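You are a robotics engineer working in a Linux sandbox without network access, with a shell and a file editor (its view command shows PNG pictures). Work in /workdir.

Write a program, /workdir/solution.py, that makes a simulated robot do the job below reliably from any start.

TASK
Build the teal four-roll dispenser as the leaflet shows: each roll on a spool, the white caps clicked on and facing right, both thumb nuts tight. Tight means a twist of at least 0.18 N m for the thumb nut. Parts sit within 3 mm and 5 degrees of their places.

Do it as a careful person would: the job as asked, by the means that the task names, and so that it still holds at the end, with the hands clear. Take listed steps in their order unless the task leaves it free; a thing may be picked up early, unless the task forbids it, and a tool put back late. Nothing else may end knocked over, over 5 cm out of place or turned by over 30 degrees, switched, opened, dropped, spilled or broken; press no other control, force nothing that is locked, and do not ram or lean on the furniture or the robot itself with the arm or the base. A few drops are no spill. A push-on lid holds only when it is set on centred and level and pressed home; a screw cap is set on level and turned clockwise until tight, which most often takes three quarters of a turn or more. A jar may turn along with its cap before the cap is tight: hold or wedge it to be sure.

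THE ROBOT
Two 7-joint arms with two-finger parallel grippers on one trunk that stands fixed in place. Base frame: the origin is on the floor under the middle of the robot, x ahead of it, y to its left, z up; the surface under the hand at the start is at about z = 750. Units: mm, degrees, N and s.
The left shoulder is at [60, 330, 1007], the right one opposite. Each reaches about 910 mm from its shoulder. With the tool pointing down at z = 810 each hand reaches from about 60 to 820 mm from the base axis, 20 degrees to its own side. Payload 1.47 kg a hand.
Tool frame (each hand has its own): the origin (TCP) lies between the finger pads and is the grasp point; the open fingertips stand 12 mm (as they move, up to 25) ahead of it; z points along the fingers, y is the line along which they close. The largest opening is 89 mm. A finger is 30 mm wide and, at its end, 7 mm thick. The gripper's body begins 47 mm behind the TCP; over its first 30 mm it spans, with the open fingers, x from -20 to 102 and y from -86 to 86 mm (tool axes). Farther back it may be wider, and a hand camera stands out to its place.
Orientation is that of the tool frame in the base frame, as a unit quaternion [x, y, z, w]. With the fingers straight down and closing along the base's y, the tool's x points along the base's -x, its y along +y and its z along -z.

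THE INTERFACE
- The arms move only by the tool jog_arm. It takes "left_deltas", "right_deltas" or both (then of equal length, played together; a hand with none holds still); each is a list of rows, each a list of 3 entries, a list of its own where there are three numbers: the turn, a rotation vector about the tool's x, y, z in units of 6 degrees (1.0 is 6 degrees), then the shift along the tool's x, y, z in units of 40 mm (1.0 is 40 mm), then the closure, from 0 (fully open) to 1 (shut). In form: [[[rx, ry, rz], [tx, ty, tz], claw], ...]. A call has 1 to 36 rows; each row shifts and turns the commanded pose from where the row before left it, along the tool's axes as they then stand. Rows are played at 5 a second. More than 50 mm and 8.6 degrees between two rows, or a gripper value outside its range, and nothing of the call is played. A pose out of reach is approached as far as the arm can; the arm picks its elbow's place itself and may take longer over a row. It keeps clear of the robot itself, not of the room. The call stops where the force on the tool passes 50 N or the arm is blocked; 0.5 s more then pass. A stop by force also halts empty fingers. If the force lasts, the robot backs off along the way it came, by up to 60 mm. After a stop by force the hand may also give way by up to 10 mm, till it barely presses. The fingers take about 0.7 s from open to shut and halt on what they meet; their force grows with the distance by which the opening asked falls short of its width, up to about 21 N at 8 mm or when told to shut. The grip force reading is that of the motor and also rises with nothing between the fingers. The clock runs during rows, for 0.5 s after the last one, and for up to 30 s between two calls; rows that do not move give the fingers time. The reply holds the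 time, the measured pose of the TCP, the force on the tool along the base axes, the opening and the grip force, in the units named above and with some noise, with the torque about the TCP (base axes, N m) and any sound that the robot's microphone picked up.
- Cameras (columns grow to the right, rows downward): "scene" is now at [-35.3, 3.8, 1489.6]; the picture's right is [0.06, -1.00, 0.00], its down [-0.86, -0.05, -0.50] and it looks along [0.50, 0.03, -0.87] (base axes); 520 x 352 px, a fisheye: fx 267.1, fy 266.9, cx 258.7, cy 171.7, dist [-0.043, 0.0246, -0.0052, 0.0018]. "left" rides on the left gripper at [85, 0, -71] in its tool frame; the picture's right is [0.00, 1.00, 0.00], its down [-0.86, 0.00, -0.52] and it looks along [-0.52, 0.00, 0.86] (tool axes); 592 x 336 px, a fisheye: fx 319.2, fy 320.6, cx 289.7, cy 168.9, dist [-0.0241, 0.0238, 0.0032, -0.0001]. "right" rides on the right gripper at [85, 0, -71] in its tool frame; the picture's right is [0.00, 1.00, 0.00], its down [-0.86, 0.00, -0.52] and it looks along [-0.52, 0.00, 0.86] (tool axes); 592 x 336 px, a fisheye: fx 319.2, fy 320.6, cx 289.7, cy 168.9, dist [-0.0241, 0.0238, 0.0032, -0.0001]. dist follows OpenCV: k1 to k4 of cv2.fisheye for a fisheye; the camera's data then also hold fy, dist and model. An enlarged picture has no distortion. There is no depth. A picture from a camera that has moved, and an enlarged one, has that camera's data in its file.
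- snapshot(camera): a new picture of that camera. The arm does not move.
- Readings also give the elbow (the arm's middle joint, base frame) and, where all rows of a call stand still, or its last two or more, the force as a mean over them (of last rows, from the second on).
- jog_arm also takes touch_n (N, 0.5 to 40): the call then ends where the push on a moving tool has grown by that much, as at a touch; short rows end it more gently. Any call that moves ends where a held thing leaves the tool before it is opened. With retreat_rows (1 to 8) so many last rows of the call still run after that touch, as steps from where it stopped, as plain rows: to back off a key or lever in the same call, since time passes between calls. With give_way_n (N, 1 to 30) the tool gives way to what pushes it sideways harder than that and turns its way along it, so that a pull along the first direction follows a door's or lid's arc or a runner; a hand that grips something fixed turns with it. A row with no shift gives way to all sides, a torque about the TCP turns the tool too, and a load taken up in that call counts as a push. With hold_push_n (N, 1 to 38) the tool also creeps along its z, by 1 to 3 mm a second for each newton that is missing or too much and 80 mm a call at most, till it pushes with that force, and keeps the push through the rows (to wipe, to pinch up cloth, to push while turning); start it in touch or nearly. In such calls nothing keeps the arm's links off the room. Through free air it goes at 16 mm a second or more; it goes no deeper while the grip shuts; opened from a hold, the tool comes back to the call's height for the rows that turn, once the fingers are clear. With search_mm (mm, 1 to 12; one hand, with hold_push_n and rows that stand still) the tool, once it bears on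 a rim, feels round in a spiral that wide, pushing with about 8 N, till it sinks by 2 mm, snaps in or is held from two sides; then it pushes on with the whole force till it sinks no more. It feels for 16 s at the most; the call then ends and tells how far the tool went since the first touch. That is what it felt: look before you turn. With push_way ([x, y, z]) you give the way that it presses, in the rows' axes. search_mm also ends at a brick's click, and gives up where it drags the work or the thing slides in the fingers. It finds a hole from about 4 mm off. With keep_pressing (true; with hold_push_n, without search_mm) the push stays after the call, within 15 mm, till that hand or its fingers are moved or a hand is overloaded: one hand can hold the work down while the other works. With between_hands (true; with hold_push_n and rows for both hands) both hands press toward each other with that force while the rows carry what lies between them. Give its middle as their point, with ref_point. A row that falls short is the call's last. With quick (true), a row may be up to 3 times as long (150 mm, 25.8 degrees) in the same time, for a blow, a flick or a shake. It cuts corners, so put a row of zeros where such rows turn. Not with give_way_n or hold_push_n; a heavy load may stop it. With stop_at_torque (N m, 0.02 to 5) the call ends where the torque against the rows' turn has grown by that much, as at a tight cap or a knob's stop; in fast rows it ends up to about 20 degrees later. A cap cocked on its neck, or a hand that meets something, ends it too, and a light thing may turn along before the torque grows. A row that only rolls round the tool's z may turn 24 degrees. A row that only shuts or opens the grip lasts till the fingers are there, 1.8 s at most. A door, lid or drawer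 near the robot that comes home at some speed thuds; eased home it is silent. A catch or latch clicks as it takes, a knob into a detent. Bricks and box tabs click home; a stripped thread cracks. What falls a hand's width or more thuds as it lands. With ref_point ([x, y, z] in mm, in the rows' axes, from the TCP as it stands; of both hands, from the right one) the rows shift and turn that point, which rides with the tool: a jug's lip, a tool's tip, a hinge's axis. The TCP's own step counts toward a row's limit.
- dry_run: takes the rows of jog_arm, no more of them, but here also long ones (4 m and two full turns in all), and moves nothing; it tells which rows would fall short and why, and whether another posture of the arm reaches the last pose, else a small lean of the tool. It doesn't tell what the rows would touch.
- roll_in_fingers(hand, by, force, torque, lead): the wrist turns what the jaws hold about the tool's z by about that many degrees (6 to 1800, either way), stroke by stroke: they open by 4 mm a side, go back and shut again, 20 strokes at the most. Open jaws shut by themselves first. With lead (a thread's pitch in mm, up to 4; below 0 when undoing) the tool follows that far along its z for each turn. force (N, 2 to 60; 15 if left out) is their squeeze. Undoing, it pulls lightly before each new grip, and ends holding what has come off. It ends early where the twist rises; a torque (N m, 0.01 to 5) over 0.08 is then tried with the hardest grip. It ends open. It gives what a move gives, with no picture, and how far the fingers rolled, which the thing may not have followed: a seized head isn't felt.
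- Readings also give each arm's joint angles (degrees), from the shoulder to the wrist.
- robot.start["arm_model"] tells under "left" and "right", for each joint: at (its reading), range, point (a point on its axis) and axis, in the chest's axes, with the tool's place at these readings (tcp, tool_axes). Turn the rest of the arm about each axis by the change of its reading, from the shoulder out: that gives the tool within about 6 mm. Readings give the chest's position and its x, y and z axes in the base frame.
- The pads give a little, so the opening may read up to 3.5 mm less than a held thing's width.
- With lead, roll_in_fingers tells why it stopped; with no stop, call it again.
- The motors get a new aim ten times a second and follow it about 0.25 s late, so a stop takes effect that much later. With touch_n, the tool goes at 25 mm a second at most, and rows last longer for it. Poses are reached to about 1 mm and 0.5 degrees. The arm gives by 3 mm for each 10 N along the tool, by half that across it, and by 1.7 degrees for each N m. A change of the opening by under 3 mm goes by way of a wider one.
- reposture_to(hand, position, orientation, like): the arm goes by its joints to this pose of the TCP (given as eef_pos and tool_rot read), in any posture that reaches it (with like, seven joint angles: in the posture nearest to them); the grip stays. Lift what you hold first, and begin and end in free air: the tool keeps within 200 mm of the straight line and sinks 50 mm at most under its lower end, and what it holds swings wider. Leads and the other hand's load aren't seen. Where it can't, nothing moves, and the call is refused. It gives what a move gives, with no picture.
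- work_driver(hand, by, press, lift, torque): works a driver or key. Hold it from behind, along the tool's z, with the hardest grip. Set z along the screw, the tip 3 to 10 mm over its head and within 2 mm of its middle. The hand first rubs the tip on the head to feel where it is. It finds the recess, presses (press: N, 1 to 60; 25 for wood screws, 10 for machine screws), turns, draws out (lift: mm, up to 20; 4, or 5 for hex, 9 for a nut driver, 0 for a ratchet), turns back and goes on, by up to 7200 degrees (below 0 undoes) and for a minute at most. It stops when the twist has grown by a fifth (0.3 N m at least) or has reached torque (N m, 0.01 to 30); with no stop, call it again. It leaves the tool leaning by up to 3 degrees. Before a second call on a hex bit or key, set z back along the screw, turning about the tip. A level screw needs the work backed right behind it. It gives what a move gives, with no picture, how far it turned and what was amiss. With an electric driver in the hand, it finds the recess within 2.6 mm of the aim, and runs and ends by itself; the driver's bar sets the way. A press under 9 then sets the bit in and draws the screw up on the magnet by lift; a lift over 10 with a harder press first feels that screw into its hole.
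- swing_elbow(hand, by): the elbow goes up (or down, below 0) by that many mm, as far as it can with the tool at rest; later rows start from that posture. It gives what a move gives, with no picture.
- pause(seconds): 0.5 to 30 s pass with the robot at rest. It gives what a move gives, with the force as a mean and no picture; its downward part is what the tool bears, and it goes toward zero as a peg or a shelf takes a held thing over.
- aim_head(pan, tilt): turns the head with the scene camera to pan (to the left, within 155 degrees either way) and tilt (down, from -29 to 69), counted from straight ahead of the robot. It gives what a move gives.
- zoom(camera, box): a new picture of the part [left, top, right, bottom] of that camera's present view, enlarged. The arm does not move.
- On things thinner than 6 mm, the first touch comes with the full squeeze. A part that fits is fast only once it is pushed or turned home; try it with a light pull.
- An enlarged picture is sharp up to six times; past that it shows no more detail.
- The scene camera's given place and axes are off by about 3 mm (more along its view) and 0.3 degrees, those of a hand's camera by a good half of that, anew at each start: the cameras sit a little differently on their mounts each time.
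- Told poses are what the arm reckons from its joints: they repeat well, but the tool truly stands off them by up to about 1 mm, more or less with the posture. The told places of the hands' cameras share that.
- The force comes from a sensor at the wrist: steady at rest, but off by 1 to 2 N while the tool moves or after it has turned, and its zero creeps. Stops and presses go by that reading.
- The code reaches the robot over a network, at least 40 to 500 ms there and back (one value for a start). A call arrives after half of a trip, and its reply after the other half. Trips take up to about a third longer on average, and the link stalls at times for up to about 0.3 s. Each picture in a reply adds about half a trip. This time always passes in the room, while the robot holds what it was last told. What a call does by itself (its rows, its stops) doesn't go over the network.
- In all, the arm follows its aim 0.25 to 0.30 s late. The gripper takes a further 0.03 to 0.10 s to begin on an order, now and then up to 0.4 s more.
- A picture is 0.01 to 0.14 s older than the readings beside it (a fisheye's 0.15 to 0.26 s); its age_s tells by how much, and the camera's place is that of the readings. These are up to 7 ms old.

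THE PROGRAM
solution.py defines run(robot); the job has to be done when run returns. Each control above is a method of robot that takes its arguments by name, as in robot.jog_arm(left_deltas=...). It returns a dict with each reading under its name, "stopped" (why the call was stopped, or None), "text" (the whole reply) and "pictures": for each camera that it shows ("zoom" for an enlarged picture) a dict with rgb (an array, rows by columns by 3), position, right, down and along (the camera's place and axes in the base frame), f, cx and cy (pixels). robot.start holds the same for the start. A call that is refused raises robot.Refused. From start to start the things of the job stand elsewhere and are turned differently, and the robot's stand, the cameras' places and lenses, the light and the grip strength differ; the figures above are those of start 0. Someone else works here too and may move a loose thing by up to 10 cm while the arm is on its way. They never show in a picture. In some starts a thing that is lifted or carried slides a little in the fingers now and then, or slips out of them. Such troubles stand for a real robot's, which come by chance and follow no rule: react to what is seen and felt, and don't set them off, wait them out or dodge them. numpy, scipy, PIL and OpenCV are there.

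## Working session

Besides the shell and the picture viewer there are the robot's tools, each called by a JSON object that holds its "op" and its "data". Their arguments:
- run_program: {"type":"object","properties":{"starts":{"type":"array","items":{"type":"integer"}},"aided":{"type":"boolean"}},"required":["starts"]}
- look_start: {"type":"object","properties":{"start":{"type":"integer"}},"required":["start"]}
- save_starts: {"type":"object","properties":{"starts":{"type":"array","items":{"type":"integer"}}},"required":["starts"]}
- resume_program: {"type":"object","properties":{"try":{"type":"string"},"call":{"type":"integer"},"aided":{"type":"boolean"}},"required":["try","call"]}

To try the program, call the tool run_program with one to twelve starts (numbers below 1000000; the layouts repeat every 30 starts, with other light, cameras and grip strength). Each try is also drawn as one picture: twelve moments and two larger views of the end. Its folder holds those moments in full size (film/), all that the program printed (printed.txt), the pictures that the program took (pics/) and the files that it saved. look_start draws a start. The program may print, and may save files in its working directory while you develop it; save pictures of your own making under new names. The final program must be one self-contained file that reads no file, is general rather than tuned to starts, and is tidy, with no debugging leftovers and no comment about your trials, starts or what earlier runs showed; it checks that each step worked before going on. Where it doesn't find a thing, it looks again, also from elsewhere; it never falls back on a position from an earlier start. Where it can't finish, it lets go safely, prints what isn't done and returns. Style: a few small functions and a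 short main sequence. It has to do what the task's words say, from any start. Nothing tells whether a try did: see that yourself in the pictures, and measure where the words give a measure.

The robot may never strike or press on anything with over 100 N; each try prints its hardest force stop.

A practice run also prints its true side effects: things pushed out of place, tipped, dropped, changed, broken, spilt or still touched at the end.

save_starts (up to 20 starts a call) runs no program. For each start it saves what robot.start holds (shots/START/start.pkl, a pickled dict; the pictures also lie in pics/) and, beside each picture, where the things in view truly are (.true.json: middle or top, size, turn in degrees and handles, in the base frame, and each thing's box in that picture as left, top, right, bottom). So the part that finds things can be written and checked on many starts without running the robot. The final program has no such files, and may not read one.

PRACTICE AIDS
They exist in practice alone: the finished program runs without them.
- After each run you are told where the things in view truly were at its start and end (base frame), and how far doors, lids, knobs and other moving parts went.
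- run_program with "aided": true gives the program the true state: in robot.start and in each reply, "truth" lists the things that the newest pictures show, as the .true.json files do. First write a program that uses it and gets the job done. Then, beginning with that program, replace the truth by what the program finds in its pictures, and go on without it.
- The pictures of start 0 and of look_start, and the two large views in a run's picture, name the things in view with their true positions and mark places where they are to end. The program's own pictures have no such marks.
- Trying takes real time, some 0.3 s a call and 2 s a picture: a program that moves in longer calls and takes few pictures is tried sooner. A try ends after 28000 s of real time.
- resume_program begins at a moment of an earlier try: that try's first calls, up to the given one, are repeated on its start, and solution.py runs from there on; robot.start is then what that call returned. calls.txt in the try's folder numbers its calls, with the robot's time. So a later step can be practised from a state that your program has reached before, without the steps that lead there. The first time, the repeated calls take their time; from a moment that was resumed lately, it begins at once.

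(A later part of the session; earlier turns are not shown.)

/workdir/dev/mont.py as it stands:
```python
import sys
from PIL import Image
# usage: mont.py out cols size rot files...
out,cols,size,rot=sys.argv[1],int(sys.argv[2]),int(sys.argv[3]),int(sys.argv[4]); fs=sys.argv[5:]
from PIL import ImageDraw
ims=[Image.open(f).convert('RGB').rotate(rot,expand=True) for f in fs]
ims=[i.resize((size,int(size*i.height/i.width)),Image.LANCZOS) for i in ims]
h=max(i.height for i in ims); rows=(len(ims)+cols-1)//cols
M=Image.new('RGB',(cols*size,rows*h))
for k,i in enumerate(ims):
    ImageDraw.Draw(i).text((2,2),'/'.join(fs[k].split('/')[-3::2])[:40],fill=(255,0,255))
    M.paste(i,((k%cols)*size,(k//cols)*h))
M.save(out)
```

{"op": "run_program", "data": {"starts": [0,2,8,9,12,14,17,20,22,25,28,29], "aided": true}}

```text
start 0: the program ran to its end; ended at 14 s after 9 calls; force stops 0; side effects: none; picture: runs/011_start0/film.png
truly, at the start (base frame, mm): reel support middle [762.0, -122.0, 785.0], turned 180.0 degrees; reel support middle [720.0, -122.0, 785.0], turned 180.0 degrees; reel support middle [678.0, -122.0, 785.0], turned 180.0 degrees; tape spool middle [640.0, 133.0, 771.0], turned 180.0 degrees; orange tape roll middle [708.0, -33.0, 759.0], turned 180.0 degrees; tape spool middle [570.0, 133.0, 771.0], turned -180.0 degrees; green tape roll middle [298.0, 154.0, 759.0], turned -84.0 degrees; tape spool middle [497.0, 165.0, 765.0], turned 69.0 degrees; cream tape roll middle [817.0, 111.0, 759.0], turned -124.0 degrees; tape spool middle [430.0, 133.0, 771.0], turned -180.0 degrees; blue tape roll middle [794.0, -39.0, 759.0], turned -103.0 degrees; tear plate middle [533.0, 59.0, 764.0], turned 172.0 degrees; spool cap middle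 [323.0, 43.0, 765.0], turned -180.0 degrees; spool cap middle [323.0, -27.0, 765.0], turned 180.0 degrees; spool cap middle [323.0, -97.0, 765.0], turned 180.0 degrees; spool cap middle [299.0, -162.0, 761.0], turned -174.0 degrees
truly, at the end (base frame, mm): reel support middle [762.0, -122.0, 785.0], turned 180.0 degrees; reel support middle [720.0, -122.0, 785.0], turned 180.0 degrees; reel support middle [678.0, -122.0, 785.0], turned 180.0 degrees; tape spool middle [640.0, 133.0, 771.0], turned 180.0 degrees; orange tape roll middle [708.0, -33.0, 759.0], turned 180.0 degrees; tape spool middle [570.0, 133.0, 771.0], turned -180.0 degrees; green tape roll middle [298.0, 154.0, 759.0], turned -84.0 degrees; tape spool middle [497.0, 165.0, 765.0], turned 69.0 degrees; cream tape roll middle [817.0, 111.0, 759.0], turned -124.0 degrees; tape spool middle [430.0, 133.0, 771.0], turned -180.0 degrees; blue tape roll middle [794.0, -39.0, 759.0], turned -103.0 degrees; tear plate middle [533.0, 59.0, 764.0], turned 172.0 degrees; spool cap middle [323.0, 43.0, 765.0], turned -180.0 degrees; spool cap middle [323.0, -27.0, 765.0], turned 180.0 degrees; spool cap middle [323.0, -97.0, 765.0], turned 180.0 degrees; spool cap middle [299.0, -162.0, 761.0], turned -174.0 degrees
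left at [ 520.7   49.9 1150.5] err [ 0.7 -0.1  0.5] 0.12 J [16.7, 8.5, 9.8, 79.3, 12.0, 85.8, -63.8] E [148.1, 293.8, 1289.0] F [3.4, 0.5, 1.1] w 88.9
left at [ 520.6   49.5 1150.1] err [ 0.6 -0.5  0.1] 0.37 J [16.6, 8.5, 9.8, 79.4, 12.1, 85.7, -63.7] E [148.1, 293.8, 1289.0] F [3.3, 0.2, 1.1] w 88.9

start 2: the program ran to its end; ended at 15 s after 9 calls; force stops 0; side effects: none; picture: runs/011_start2/film.png
truly, at the start (base frame, mm): reel support middle [762.0, -122.0, 785.0], turned 180.0 degrees; reel support middle [720.0, -122.0, 785.0], turned 180.0 degrees; reel support middle [678.0, -122.0, 785.0], turned 180.0 degrees; tape spool middle [640.0, 133.0, 771.0], turned 180.0 degrees; orange tape roll middle [685.0, 12.0, 759.0], turned 178.0 degrees; tape spool middle [570.0, 133.0, 771.0], turned 180.0 degrees; green tape roll middle [332.0, 145.0, 759.0], turned -6.0 degrees; tape spool middle [500.0, 133.0, 771.0], turned 180.0 degrees; cream tape roll middle [724.0, 94.0, 759.0], turned 177.0 degrees; tape spool middle [430.0, 133.0, 771.0], turned 180.0 degrees; blue tape roll middle [791.0, -12.0, 759.0], turned -29.0 degrees; tear plate middle [477.0, 73.0, 763.0], turned -175.0 degrees; spool cap middle [323.0, 43.0, 765.0], turned 180.0 degrees; spool cap middle [323.0, -27.0, 765.0], turned 180.0 degrees; spool cap middle [323.0, -97.0, 765.0], turned 180.0 degrees; spool cap middle [323.0, -167.0, 765.0], turned 180.0 degrees
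truly, at the end (base frame, mm): reel support middle [762.0, -122.0, 785.0], turned 180.0 degrees; reel support middle [720.0, -122.0, 785.0], turned 180.0 degrees; reel support middle [678.0, -122.0, 785.0], turned 180.0 degrees; tape spool middle [640.0, 133.0, 771.0], turned 180.0 degrees; orange tape roll middle [685.0, 12.0, 759.0], turned 178.0 degrees; tape spool middle [570.0, 133.0, 771.0], turned 180.0 degrees; green tape roll middle [332.0, 145.0, 759.0], turned -6.0 degrees; tape spool middle [500.0, 133.0, 771.0], turned 180.0 degrees; cream tape roll middle [724.0, 94.0, 759.0], turned 177.0 degrees; tape spool middle [430.0, 133.0, 771.0], turned 180.0 degrees; blue tape roll middle [791.0, -12.0, 759.0], turned -29.0 degrees; tear plate middle [477.0, 73.0, 763.0], turned -175.0 degrees; spool cap middle [323.0, 43.0, 765.0], turned 180.0 degrees; spool cap middle [323.0, -27.0, 765.0], turned 180.0 degrees; spool cap middle [323.0, -97.0, 765.0], turned 180.0 degrees; spool cap middle [323.0, -167.0, 765.0], turned 180.0 degrees
left at [ 518.1   49.3 1149.5] err [-1.9 -0.7 -0.5] 0.18 J [18.5, 8.0, 7.9, 80.0, 12.4, 85.6, -64.1] E [145.2, 294.0, 1289.8] F [0.2, -0.7, 0.7] w 88.8
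left at [ 518.1   49.3 1149.5] err [-1.9 -0.7 -0.5] 0.29 J [18.4, 8.0, 7.9, 80.0, 12.4, 85.6, -64.1] E [145.2, 294.0, 1289.8] F [0.2, -0.8, 0.1] w 88.8

start 8: the program ran to its end; ended at 13 s after 9 calls; force stops 0; side effects: none; picture: runs/011_start8/film.png
truly, at the start (base frame, mm): reel support middle [762.0, -122.0, 785.0], turned 180.0 degrees; reel support middle [720.0, -122.0, 785.0], turned 180.0 degrees; reel support middle [678.0, -122.0, 785.0], turned 180.0 degrees; tape spool middle [640.0, 106.0, 767.0], turned -76.0 degrees; orange tape roll middle [682.0, 24.0, 759.0], turned 176.0 degrees; tape spool middle [570.0, 133.0, 771.0], turned -180.0 degrees; green tape roll middle [350.0, 150.0, 759.0], turned -44.0 degrees; tape spool middle [500.0, 133.0, 771.0], turned -180.0 degrees; cream tape roll middle [776.0, 114.0, 759.0], turned -158.0 degrees; tape spool middle [393.0, 60.0, 765.0], turned 159.0 degrees; blue tape roll middle [769.0, -14.0, 759.0], turned 175.0 degrees; tear plate middle [535.0, 61.0, 764.0], turned 180.0 degrees; spool cap middle [323.0, 43.0, 765.0], turned -180.0 degrees; spool cap middle [323.0, -27.0, 765.0], turned 180.0 degrees; spool cap middle [323.0, -97.0, 765.0], turned 180.0 degrees; spool cap middle [323.0, -167.0, 765.0], turned -180.0 degrees
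truly, at the end (base frame, mm): reel support middle [762.0, -122.0, 785.0], turned 180.0 degrees; reel support middle [720.0, -122.0, 785.0], turned 180.0 degrees; reel support middle [678.0, -122.0, 785.0], turned 180.0 degrees; tape spool middle [640.0, 106.0, 767.0], turned -76.0 degrees; orange tape roll middle [682.0, 24.0, 759.0], turned 176.0 degrees; tape spool middle [570.0, 133.0, 771.0], turned -180.0 degrees; green tape roll middle [350.0, 150.0, 759.0], turned -44.0 degrees; tape spool middle [500.0, 133.0, 771.0], turned -180.0 degrees; cream tape roll middle [776.0, 114.0, 759.0], turned -158.0 degrees; tape spool middle [393.0, 60.0, 765.0], turned 159.0 degrees; blue tape roll middle [769.0, -14.0, 759.0], turned 175.0 degrees; tear plate middle [535.0, 61.0, 764.0], turned 180.0 degrees; spool cap middle [323.0, 43.0, 765.0], turned -180.0 degrees; spool cap middle [323.0, -27.0, 765.0], turned 180.0 degrees; spool cap middle [323.0, -97.0, 765.0], turned 180.0 degrees; spool cap middle [323.0, -167.0, 765.0], turned -180.0 degrees
left at [ 518.5   50.2 1150.5] err [-1.5  0.2  0.5] 0.38 J [17.6, 7.8, 8.8, 80.2, 12.3, 85.3, -64.3] E [145.0, 294.9, 1290.0] F [-0.2, 0.6, 0.8] w 88.8
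left at [ 518.3   50.1 1150. ] err [-1.7  0.1  0. ] 0.34 J [17.6, 7.9, 8.8, 80.1, 12.3, 85.5, -64.4] E [145.0, 294.9, 1290.0] F [-0.4, 0.0, 0.5] w 88.8

start 9: the program ran to its end; ended at 13 s after 9 calls; force stops 0; side effects: none; picture: runs/011_start9/film.png
truly, at the start (base frame, mm): reel support middle [762.0, -222.0, 785.0], turned 180.0 degrees; reel support middle [720.0, -222.0, 785.0], turned 180.0 degrees; reel support middle [678.0, -222.0, 785.0], turned 180.0 degrees; tape spool middle [640.0, 33.0, 771.0], turned 180.0 degrees; orange tape roll middle [677.0, -82.0, 759.0], turned -178.0 degrees; tape spool middle [570.0, 33.0, 771.0], turned -180.0 degrees; green tape roll middle [299.0, 88.0, 759.0], turned -130.0 degrees; tape spool middle [484.0, 77.0, 765.0], turned -163.0 degrees; cream tape roll middle [793.0, 9.0, 759.0], turned 180.0 degrees; tape spool middle [392.0, 40.0, 765.0], turned -91.0 degrees; blue tape roll middle [782.0, -82.0, 759.0], turned -122.0 degrees; tear plate middle [535.0, -39.0, 764.0], turned 180.0 degrees; spool cap middle [323.0, -57.0, 765.0], turned -180.0 degrees; spool cap middle [323.0, -127.0, 765.0], turned 180.0 degrees; spool cap middle [323.0, -197.0, 765.0], turned 180.0 degrees; spool cap middle [300.0, -266.0, 761.0], turned 114.0 degrees
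truly, at the end (base frame, mm): reel support middle [762.0, -222.0, 785.0], turned 180.0 degrees; reel support middle [720.0, -222.0, 785.0], turned 180.0 degrees; reel support middle [678.0, -222.0, 785.0], turned 180.0 degrees; tape spool middle [640.0, 33.0, 771.0], turned 180.0 degrees; orange tape roll middle [677.0, -82.0, 759.0], turned -178.0 degrees; tape spool middle [570.0, 33.0, 771.0], turned -180.0 degrees; green tape roll middle [299.0, 88.0, 759.0], turned -130.0 degrees; tape spool middle [484.0, 77.0, 765.0], turned -163.0 degrees; cream tape roll middle [793.0, 9.0, 759.0], turned 180.0 degrees; tape spool middle [392.0, 40.0, 765.0], turned -91.0 degrees; blue tape roll middle [782.0, -82.0, 759.0], turned -122.0 degrees; tear plate middle [535.0, -39.0, 764.0], turned 180.0 degrees; spool cap middle [323.0, -57.0, 765.0], turned -180.0 degrees; spool cap middle [323.0, -127.0, 765.0], turned 180.0 degrees; spool cap middle [323.0, -197.0, 765.0], turned 180.0 degrees; spool cap middle [300.0, -266.0, 761.0], turned 114.0 degrees
left at [ 517.8  -50.3 1150.1] err [-2.2 -0.3  0.1] 0.31 J [21.8, 20.8, 18.5, 64.0, 5.2, 87.0, -51.4] E [194.0, 259.1, 1263.0] F [0.1, -0.2, -0.2] w 88.9
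left at [ 517.8  -49.9 1149.3] err [-2.2  0.1 -0.7] 0.22 J [21.7, 20.6, 18.5, 64.3, 5.3, 86.8, -51.4] E [193.3, 259.1, 1264.1] F [0.1, -0.7, -0.1] w 88.9

start 12: the program ran to its end; ended at 16 s after 9 calls; force stops 0; side effects: none; picture: runs/011_start12/film.png
truly, at the start (base frame, mm): reel support middle [762.0, -122.0, 785.0], turned 180.0 degrees; reel support middle [720.0, -122.0, 785.0], turned 180.0 degrees; reel support middle [678.0, -122.0, 785.0], turned 180.0 degrees; tape spool middle [646.0, 165.0, 766.0], turned -123.0 degrees; orange tape roll middle [691.0, 54.0, 759.0], turned -172.0 degrees; tape spool middle [570.0, 133.0, 771.0], turned 180.0 degrees; green tape roll middle [327.0, 156.0, 759.0], turned 92.0 degrees; tape spool middle [500.0, 133.0, 771.0], turned 180.0 degrees; cream tape roll middle [789.0, 137.0, 759.0], turned 146.0 degrees; tape spool middle [412.0, 156.0, 767.0], turned -83.0 degrees; blue tape roll middle [793.0, 2.0, 759.0], turned -136.0 degrees; tear plate middle [538.0, 76.0, 764.0], turned -177.0 degrees; spool cap middle [323.0, 43.0, 765.0], turned 180.0 degrees; spool cap middle [323.0, -27.0, 765.0], turned 180.0 degrees; spool cap middle [323.0, -97.0, 765.0], turned 180.0 degrees; spool cap middle [315.0, -208.0, 760.0], turned 108.0 degrees
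truly, at the end (base frame, mm): reel support middle [762.0, -122.0, 785.0], turned 180.0 degrees; reel support middle [720.0, -122.0, 785.0], turned 180.0 degrees; reel support middle [678.0, -122.0, 785.0], turned 180.0 degrees; tape spool middle [646.0, 165.0, 766.0], turned -123.0 degrees; orange tape roll middle [691.0, 54.0, 759.0], turned -172.0 degrees; tape spool middle [570.0, 133.0, 771.0], turned 180.0 degrees; green tape roll middle [327.0, 156.0, 759.0], turned 92.0 degrees; tape spool middle [500.0, 133.0, 771.0], turned 180.0 degrees; cream tape roll middle [789.0, 137.0, 759.0], turned 146.0 degrees; tape spool middle [412.0, 156.0, 767.0], turned -83.0 degrees; blue tape roll middle [793.0, 2.0, 759.0], turned -136.0 degrees; tear plate middle [538.0, 76.0, 764.0], turned -177.0 degrees; spool cap middle [323.0, 43.0, 765.0], turned 180.0 degrees; spool cap middle [323.0, -27.0, 765.0], turned 180.0 degrees; spool cap middle [323.0, -97.0, 765.0], turned 180.0 degrees; spool cap middle [315.0, -208.0, 760.0], turned 108.0 degrees
left at [ 519.1   50.2 1151.5] err [-0.9  0.2  1.5] 0.41 J [16.8, 7.8, 9.6, 80.0, 12.1, 85.3, -64.3] E [145.1, 294.9, 1290.0] F [0.0, -0.3, 0.5] w 88.8
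left at [ 519.    49.9 1151.6] err [-1.  -0.1  1.6] 0.38 J [16.8, 7.8, 9.6, 80.1, 12.2, 85.3, -64.2] E [145.1, 294.9, 1290.0] F [-0.1, -0.7, 0.5] w 88.8

start 14: the program ran to its end; ended at 14 s after 9 calls; force stops 0; side effects: none; picture: runs/011_start14/film.png
truly, at the start (base frame, mm): reel support middle [762.0, -222.0, 785.0], turned 180.0 degrees; reel support middle [720.0, -222.0, 785.0], turned 180.0 degrees; reel support middle [678.0, -222.0, 785.0], turned 180.0 degrees; tape spool middle [640.0, 33.0, 771.0], turned 180.0 degrees; orange tape roll middle [697.0, -79.0, 759.0], turned -170.0 degrees; tape spool middle [570.0, 33.0, 771.0], turned 180.0 degrees; green tape roll middle [336.0, 24.0, 759.0], turned 35.0 degrees; tape spool middle [503.0, 9.0, 767.0], turned -79.0 degrees; cream tape roll middle [790.0, 31.0, 759.0], turned 120.0 degrees; tape spool middle [426.0, 64.0, 766.0], turned -42.0 degrees; blue tape roll middle [806.0, -87.0, 759.0], turned 146.0 degrees; tear plate middle [535.0, -39.0, 764.0], turned 180.0 degrees; spool cap middle [323.0, -57.0, 765.0], turned 180.0 degrees; spool cap middle [323.0, -127.0, 765.0], turned 180.0 degrees; spool cap middle [323.0, -197.0, 765.0], turned 180.0 degrees; spool cap middle [315.0, -296.0, 761.0], turned -97.0 degrees
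truly, at the end (base frame, mm): reel support middle [762.0, -222.0, 785.0], turned 180.0 degrees; reel support middle [720.0, -222.0, 785.0], turned 180.0 degrees; reel support middle [678.0, -222.0, 785.0], turned 180.0 degrees; tape spool middle [640.0, 33.0, 771.0], turned 180.0 degrees; orange tape roll middle [697.0, -79.0, 759.0], turned -170.0 degrees; tape spool middle [570.0, 33.0, 771.0], turned 180.0 degrees; green tape roll middle [336.0, 24.0, 759.0], turned 35.0 degrees; tape spool middle [503.0, 9.0, 767.0], turned -79.0 degrees; cream tape roll middle [790.0, 31.0, 759.0], turned 120.0 degrees; tape spool middle [426.0, 64.0, 766.0], turned -42.0 degrees; blue tape roll middle [806.0, -87.0, 759.0], turned 146.0 degrees; tear plate middle [535.0, -39.0, 764.0], turned 180.0 degrees; spool cap middle [323.0, -57.0, 765.0], turned 180.0 degrees; spool cap middle [323.0, -127.0, 765.0], turned 180.0 degrees; spool cap middle [323.0, -197.0, 765.0], turned 180.0 degrees; spool cap middle [315.0, -296.0, 761.0], turned -97.0 degrees
left at [ 519.7  -49.9 1149.6] err [-0.3  0.1 -0.4] 0.23 J [24.7, 20.6, 14.2, 63.9, 6.7, 87.0, -52.2] E [192.0, 255.1, 1262.9] F [-0.1, 0.4, 0.4] w 88.9
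left at [ 519.7  -50.5 1148.4] err [-0.3 -0.5 -1.6] 0.23 J [24.7, 20.7, 14.2, 63.9, 6.6, 86.9, -52.2] E [192.0, 255.1, 1262.9] F [-0.4, 0.0, 0.2] w 88.9

start 17: the program ran to its end; ended at 12 s after 9 calls; force stops 0; side effects: none; picture: runs/011_start17/film.png
truly, at the start (base frame, mm): reel support middle [762.0, -122.0, 785.0], turned 180.0 degrees; reel support middle [720.0, -122.0, 785.0], turned 180.0 degrees; reel support middle [678.0, -122.0, 785.0], turned 180.0 degrees; tape spool middle [668.0, 107.0, 766.0], turned -159.0 degrees; orange tape roll middle [693.0, 6.0, 759.0], turned 180.0 degrees; tape spool middle [570.0, 177.0, 765.0], turned -108.0 degrees; green tape roll middle [347.0, 124.0, 759.0], turned -109.0 degrees; tape spool middle [500.0, 133.0, 771.0], turned -180.0 degrees; cream tape roll middle [791.0, 171.0, 759.0], turned 36.0 degrees; tape spool middle [430.0, 133.0, 771.0], turned -180.0 degrees; blue tape roll middle [771.0, -11.0, 759.0], turned -88.0 degrees; tear plate middle [535.0, 61.0, 764.0], turned 180.0 degrees; spool cap middle [323.0, 43.0, 765.0], turned -180.0 degrees; spool cap middle [323.0, -27.0, 765.0], turned 180.0 degrees; spool cap middle [323.0, -97.0, 765.0], turned 180.0 degrees; spool cap middle [336.0, -202.0, 760.0], turned -173.0 degrees
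truly, at the end (base frame, mm): reel support middle [762.0, -122.0, 785.0], turned 180.0 degrees; reel support middle [720.0, -122.0, 785.0], turned 180.0 degrees; reel support middle [678.0, -122.0, 785.0], turned 180.0 degrees; tape spool middle [668.0, 107.0, 766.0], turned -159.0 degrees; orange tape roll middle [693.0, 6.0, 759.0], turned 180.0 degrees; tape spool middle [570.0, 177.0, 765.0], turned -108.0 degrees; green tape roll middle [347.0, 124.0, 759.0], turned -109.0 degrees; tape spool middle [500.0, 133.0, 771.0], turned -180.0 degrees; cream tape roll middle [791.0, 171.0, 759.0], turned 36.0 degrees; tape spool middle [430.0, 133.0, 771.0], turned -180.0 degrees; blue tape roll middle [771.0, -11.0, 759.0], turned -88.0 degrees; tear plate middle [535.0, 61.0, 764.0], turned 180.0 degrees; spool cap middle [323.0, 43.0, 765.0], turned -180.0 degrees; spool cap middle [323.0, -27.0, 765.0], turned 180.0 degrees; spool cap middle [323.0, -97.0, 765.0], turned 180.0 degrees; spool cap middle [336.0, -202.0, 760.0], turned -173.0 degrees
left at [ 518.6   50.5 1151.8] err [-1.4  0.5  1.8] 0.46 J [15.7, 8.0, 10.7, 79.8, 12.2, 85.7, -64.3] E [146.0, 296.1, 1290.0] F [-1.3, 1.4, -2.3] w 88.9
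left at [ 518.7   50.8 1151.2] err [-1.3  0.8  1.2] 0.32 J [15.7, 7.9, 10.7, 80.0, 12.3, 85.5, -64.3] E [145.0, 296.2, 1290.0] F [-1.7, 1.8, -2.4] w 88.9

start 20: the program ran to its end; ended at 15 s after 9 calls; force stops 0; side effects: none; picture: runs/011_start20/film.png
truly, at the start (base frame, mm): reel support middle [762.0, -122.0, 785.0], turned 180.0 degrees; reel support middle [720.0, -122.0, 785.0], turned 180.0 degrees; reel support middle [678.0, -122.0, 785.0], turned 180.0 degrees; tape spool middle [640.0, 133.0, 771.0], turned 180.0 degrees; orange tape roll middle [679.0, 47.0, 759.0], turned -175.0 degrees; tape spool middle [570.0, 133.0, 771.0], turned -180.0 degrees; green tape roll middle [334.0, 115.0, 759.0], turned 176.0 degrees; tape spool middle [500.0, 133.0, 771.0], turned -180.0 degrees; cream tape roll middle [795.0, 107.0, 759.0], turned 55.0 degrees; tape spool middle [428.0, 174.0, 765.0], turned 127.0 degrees; blue tape roll middle [771.0, -22.0, 759.0], turned -157.0 degrees; tear plate middle [537.0, 68.0, 764.0], turned 179.0 degrees; spool cap middle [323.0, 43.0, 765.0], turned -180.0 degrees; spool cap middle [323.0, -27.0, 765.0], turned 180.0 degrees; spool cap middle [323.0, -97.0, 765.0], turned 180.0 degrees; spool cap middle [323.0, -167.0, 765.0], turned -180.0 degrees
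truly, at the end (base frame, mm): reel support middle [762.0, -122.0, 785.0], turned 180.0 degrees; reel support middle [720.0, -122.0, 785.0], turned 180.0 degrees; reel support middle [678.0, -122.0, 785.0], turned 180.0 degrees; tape spool middle [640.0, 133.0, 771.0], turned 180.0 degrees; orange tape roll middle [679.0, 47.0, 759.0], turned -175.0 degrees; tape spool middle [570.0, 133.0, 771.0], turned -180.0 degrees; green tape roll middle [334.0, 115.0, 759.0], turned 176.0 degrees; tape spool middle [500.0, 133.0, 771.0], turned -180.0 degrees; cream tape roll middle [795.0, 107.0, 759.0], turned 55.0 degrees; tape spool middle [428.0, 174.0, 765.0], turned 127.0 degrees; blue tape roll middle [771.0, -22.0, 759.0], turned -157.0 degrees; tear plate middle [537.0, 68.0, 764.0], turned 179.0 degrees; spool cap middle [323.0, 43.0, 765.0], turned -180.0 degrees; spool cap middle [323.0, -27.0, 765.0], turned 180.0 degrees; spool cap middle [323.0, -97.0, 765.0], turned 180.0 degrees; spool cap middle [323.0, -167.0, 765.0], turned -180.0 degrees
left at [ 519.8   50.  1150.3] err [-0.2  0.   0.3] 0.26 J [16.2, 7.9, 10.3, 80.2, 12.1, 85.1, -63.8] E [144.8, 294.9, 1289.8] F [0.2, 0.1, 0.5] w 88.8
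left at [ 519.5   50.1 1149.9] err [-0.5  0.1 -0.1] 0.26 J [16.2, 7.9, 10.3, 80.2, 12.0, 85.1, -63.9] E [144.8, 294.9, 1289.8] F [-0.3, -0.1, 0.3] w 88.8

start 22: the program ran to its end; ended at 15 s after 9 calls; force stops 0; side effects: none; picture: runs/011_start22/film.png
truly, at the start (base frame, mm): reel support middle [762.0, -122.0, 785.0], turned 180.0 degrees; reel support middle [720.0, -122.0, 785.0], turned 180.0 degrees; reel support middle [678.0, -122.0, 785.0], turned 180.0 degrees; tape spool middle [646.0, 157.0, 767.0], turned 178.0 degrees; orange tape roll middle [691.0, -28.0, 759.0], turned -174.0 degrees; tape spool middle [570.0, 133.0, 771.0], turned 180.0 degrees; green tape roll middle [303.0, 136.0, 759.0], turned 149.0 degrees; tape spool middle [500.0, 133.0, 771.0], turned 180.0 degrees; cream tape roll middle [695.0, 72.0, 759.0], turned -179.0 degrees; tape spool middle [387.0, 100.0, 765.0], turned 179.0 degrees; blue tape roll middle [796.0, 75.0, 759.0], turned 125.0 degrees; tear plate middle [535.0, 61.0, 764.0], turned 180.0 degrees; spool cap middle [323.0, 43.0, 765.0], turned 180.0 degrees; spool cap middle [323.0, -27.0, 765.0], turned 180.0 degrees; spool cap middle [323.0, -97.0, 765.0], turned 180.0 degrees; spool cap middle [295.0, -179.0, 760.0], turned -11.0 degrees
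truly, at the end (base frame, mm): reel support middle [762.0, -122.0, 785.0], turned 180.0 degrees; reel support middle [720.0, -122.0, 785.0], turned 180.0 degrees; reel support middle [678.0, -122.0, 785.0], turned 180.0 degrees; tape spool middle [646.0, 157.0, 767.0], turned 178.0 degrees; orange tape roll middle [691.0, -28.0, 759.0], turned -174.0 degrees; tape spool middle [570.0, 133.0, 771.0], turned 180.0 degrees; green tape roll middle [303.0, 136.0, 759.0], turned 149.0 degrees; tape spool middle [500.0, 133.0, 771.0], turned 180.0 degrees; cream tape roll middle [695.0, 72.0, 759.0], turned -179.0 degrees; tape spool middle [387.0, 100.0, 765.0], turned 179.0 degrees; blue tape roll middle [796.0, 75.0, 759.0], turned 125.0 degrees; tear plate middle [535.0, 61.0, 764.0], turned 180.0 degrees; spool cap middle [323.0, 43.0, 765.0], turned 180.0 degrees; spool cap middle [323.0, -27.0, 765.0], turned 180.0 degrees; spool cap middle [323.0, -97.0, 765.0], turned 180.0 degrees; spool cap middle [295.0, -179.0, 760.0], turned -11.0 degrees
left at [ 519.3   50.9 1151.9] err [-0.7  0.9  1.9] 0.24 J [17.6, 8.0, 8.5, 79.7, 12.5, 85.8, -64.2] E [146.0, 295.1, 1289.9] F [-0.2, 0.0, 0.2] w 88.8
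left at [ 519.1   50.7 1151.7] err [-0.9  0.7  1.7] 0.27 J [17.6, 8.0, 8.5, 79.8, 12.6, 85.7, -64.1] E [146.0, 295.1, 1289.9] F [0.1, -0.1, 0.5] w 88.8

start 25: the program ran to its end; ended at 13 s after 9 calls; force stops 0; side effects: none; picture: runs/011_start25/film.png
truly, at the start (base frame, mm): reel support middle [762.0, -122.0, 785.0], turned 180.0 degrees; reel support middle [720.0, -122.0, 785.0], turned 180.0 degrees; reel support middle [678.0, -122.0, 785.0], turned 180.0 degrees; tape spool middle [640.0, 133.0, 771.0], turned 180.0 degrees; orange tape roll middle [665.0, 53.0, 759.0], turned 177.0 degrees; tape spool middle [570.0, 133.0, 771.0], turned 180.0 degrees; green tape roll middle [323.0, 145.0, 759.0], turned -174.0 degrees; tape spool middle [500.0, 133.0, 771.0], turned 180.0 degrees; cream tape roll middle [770.0, 70.0, 759.0], turned -43.0 degrees; tape spool middle [412.0, 161.0, 766.0], turned -77.0 degrees; blue tape roll middle [778.0, -33.0, 759.0], turned -19.0 degrees; tear plate middle [494.0, 66.0, 764.0], turned -175.0 degrees; spool cap middle [323.0, 43.0, 765.0], turned 180.0 degrees; spool cap middle [323.0, -27.0, 765.0], turned 180.0 degrees; spool cap middle [300.0, -123.0, 761.0], turned 77.0 degrees; spool cap middle [331.0, -238.0, 759.0], turned 15.0 degrees
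truly, at the end (base frame, mm): reel support middle [762.0, -122.0, 785.0], turned 180.0 degrees; reel support middle [720.0, -122.0, 785.0], turned 180.0 degrees; reel support middle [678.0, -122.0, 785.0], turned 180.0 degrees; tape spool middle [640.0, 133.0, 771.0], turned 180.0 degrees; orange tape roll middle [665.0, 53.0, 759.0], turned 177.0 degrees; tape spool middle [570.0, 133.0, 771.0], turned 180.0 degrees; green tape roll middle [323.0, 145.0, 759.0], turned -174.0 degrees; tape spool middle [500.0, 133.0, 771.0], turned 180.0 degrees; cream tape roll middle [770.0, 70.0, 759.0], turned -43.0 degrees; tape spool middle [412.0, 161.0, 766.0], turned -77.0 degrees; blue tape roll middle [778.0, -33.0, 759.0], turned -19.0 degrees; tear plate middle [494.0, 66.0, 764.0], turned -175.0 degrees; spool cap middle [323.0, 43.0, 765.0], turned 180.0 degrees; spool cap middle [323.0, -27.0, 765.0], turned 180.0 degrees; spool cap middle [300.0, -123.0, 761.0], turned 77.0 degrees; spool cap middle [331.0, -238.0, 759.0], turned 15.0 degrees
left at [ 519.1   49.5 1150.9] err [-0.9 -0.5  0.9] 0.49 J [15.7, 8.1, 10.9, 79.7, 11.9, 85.6, -64.2] E [146.0, 294.9, 1290.0] F [0.2, -0.2, -0.1] w 89.0
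left at [ 519.1   49.9 1150.5] err [-0.9 -0.1  0.5] 0.33 J [15.7, 8.1, 10.9, 79.9, 11.9, 85.5, -64.2] E [146.0, 295.9, 1290.1] F [0.4, -0.1, 0.1] w 89.0

start 28: the program ran to its end; ended at 14 s after 9 calls; force stops 0; side effects: none; picture: runs/011_start28/film.png
truly, at the start (base frame, mm): reel support middle [762.0, -122.0, 785.0], turned 180.0 degrees; reel support middle [720.0, -122.0, 785.0], turned 180.0 degrees; reel support middle [678.0, -122.0, 785.0], turned 180.0 degrees; tape spool middle [640.0, 133.0, 771.0], turned 180.0 degrees; orange tape roll middle [702.0, -24.0, 759.0], turned -170.0 degrees; tape spool middle [570.0, 133.0, 771.0], turned -180.0 degrees; green tape roll middle [300.0, 149.0, 759.0], turned 65.0 degrees; tape spool middle [497.0, 157.0, 767.0], turned -176.0 degrees; cream tape roll middle [783.0, 114.0, 759.0], turned -147.0 degrees; tape spool middle [430.0, 133.0, 771.0], turned -180.0 degrees; blue tape roll middle [788.0, -4.0, 759.0], turned -109.0 degrees; tear plate middle [460.0, 53.0, 762.0], turned -179.0 degrees; spool cap middle [323.0, 43.0, 765.0], turned -180.0 degrees; spool cap middle [323.0, -27.0, 765.0], turned 180.0 degrees; spool cap middle [323.0, -97.0, 765.0], turned 180.0 degrees; spool cap middle [290.0, -189.0, 760.0], turned 44.0 degrees
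truly, at the end (base frame, mm): reel support middle [762.0, -122.0, 785.0], turned 180.0 degrees; reel support middle [720.0, -122.0, 785.0], turned 180.0 degrees; reel support middle [678.0, -122.0, 785.0], turned 180.0 degrees; tape spool middle [640.0, 133.0, 771.0], turned 180.0 degrees; orange tape roll middle [702.0, -24.0, 759.0], turned -170.0 degrees; tape spool middle [570.0, 133.0, 771.0], turned -180.0 degrees; green tape roll middle [300.0, 149.0, 759.0], turned 65.0 degrees; tape spool middle [497.0, 157.0, 767.0], turned -176.0 degrees; cream tape roll middle [783.0, 114.0, 759.0], turned -147.0 degrees; tape spool middle [430.0, 133.0, 771.0], turned -180.0 degrees; blue tape roll middle [788.0, -4.0, 759.0], turned -109.0 degrees; tear plate middle [460.0, 53.0, 762.0], turned -179.0 degrees; spool cap middle [323.0, 43.0, 765.0], turned -180.0 degrees; spool cap middle [323.0, -27.0, 765.0], turned 180.0 degrees; spool cap middle [323.0, -97.0, 765.0], turned 180.0 degrees; spool cap middle [290.0, -189.0, 760.0], turned 44.0 degrees
left at [ 519.8   49.  1149.6] err [-0.2 -1.  -0.4] 0.29 J [18.2, 8.3, 8.2, 79.6, 12.1, 85.6, -64.1] E [147.1, 293.0, 1289.0] F [-0.4, -0.3, 0.7] w 88.8
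left at [ 519.9   49.4 1149.6] err [-0.1 -0.6 -0.4] 0.18 J [18.2, 8.3, 8.2, 79.7, 12.1, 85.5, -64.1] E [147.0, 293.9, 1289.1] F [0.0, -0.6, 0.5] w 88.8

start 29: the program ran to its end; ended at 13 s after 9 calls; force stops 0; side effects: none; picture: runs/011_start29/film.png
truly, at the start (base frame, mm): reel support middle [762.0, -122.0, 785.0], turned 180.0 degrees; reel support middle [720.0, -122.0, 785.0], turned 180.0 degrees; reel support middle [678.0, -122.0, 785.0], turned 180.0 degrees; tape spool middle [640.0, 133.0, 771.0], turned 180.0 degrees; orange tape roll middle [705.0, 55.0, 759.0], turned -176.0 degrees; tape spool middle [570.0, 133.0, 771.0], turned -180.0 degrees; green tape roll middle [274.0, 127.0, 759.0], turned 148.0 degrees; tape spool middle [500.0, 133.0, 771.0], turned -180.0 degrees; cream tape roll middle [746.0, 146.0, 759.0], turned -116.0 degrees; tape spool middle [438.0, 161.0, 766.0], turned 85.0 degrees; blue tape roll middle [794.0, 4.0, 759.0], turned -116.0 degrees; tear plate middle [516.0, 78.0, 764.0], turned 179.0 degrees; spool cap middle [371.0, 69.0, 759.0], turned -94.0 degrees; spool cap middle [323.0, -27.0, 765.0], turned 180.0 degrees; spool cap middle [323.0, -97.0, 765.0], turned 180.0 degrees; spool cap middle [323.0, -167.0, 765.0], turned -180.0 degrees
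truly, at the end (base frame, mm): reel support middle [762.0, -122.0, 785.0], turned 180.0 degrees; reel support middle [720.0, -122.0, 785.0], turned 180.0 degrees; reel support middle [678.0, -122.0, 785.0], turned 180.0 degrees; tape spool middle [640.0, 133.0, 771.0], turned 180.0 degrees; orange tape roll middle [705.0, 55.0, 759.0], turned -176.0 degrees; tape spool middle [570.0, 133.0, 771.0], turned -180.0 degrees; green tape roll middle [274.0, 127.0, 759.0], turned 148.0 degrees; tape spool middle [500.0, 133.0, 771.0], turned -180.0 degrees; cream tape roll middle [746.0, 146.0, 759.0], turned -116.0 degrees; tape spool middle [438.0, 161.0, 766.0], turned 85.0 degrees; blue tape roll middle [794.0, 4.0, 759.0], turned -116.0 degrees; tear plate middle [516.0, 78.0, 764.0], turned 179.0 degrees; spool cap middle [371.0, 69.0, 759.0], turned -94.0 degrees; spool cap middle [323.0, -27.0, 765.0], turned 180.0 degrees; spool cap middle [323.0, -97.0, 765.0], turned 180.0 degrees; spool cap middle [323.0, -167.0, 765.0], turned -180.0 degrees
left at [ 518.9   49.1 1149.1] err [-1.1 -0.9 -0.9] 0.26 J [18.5, 8.1, 8.0, 80.0, 12.1, 85.4, -64.0] E [146.0, 294.1, 1290.0] F [0.1, 0.2, 0.0] w 88.8
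left at [ 518.7   49.1 1148.8] err [-1.3 -0.9 -1.2] 0.17 J [18.4, 8.0, 8.0, 80.2, 12.2, 85.2, -63.9] E [144.9, 294.0, 1290.1] F [-0.1, 0.2, 0.0] w 88.8
```

```bash
cd /workdir; ls runs/011_start0/pics/*zoom.png; python3 dev/mont.py pics/m.png 3 560 0 $(for s in 2 9 20; do ls runs/011_start$s/pics/*zoom.png; done)
```

```text
runs/011_start0/pics/006_zoom.png
runs/011_start0/pics/007_zoom.png
runs/011_start0/pics/010_zoom.png
```

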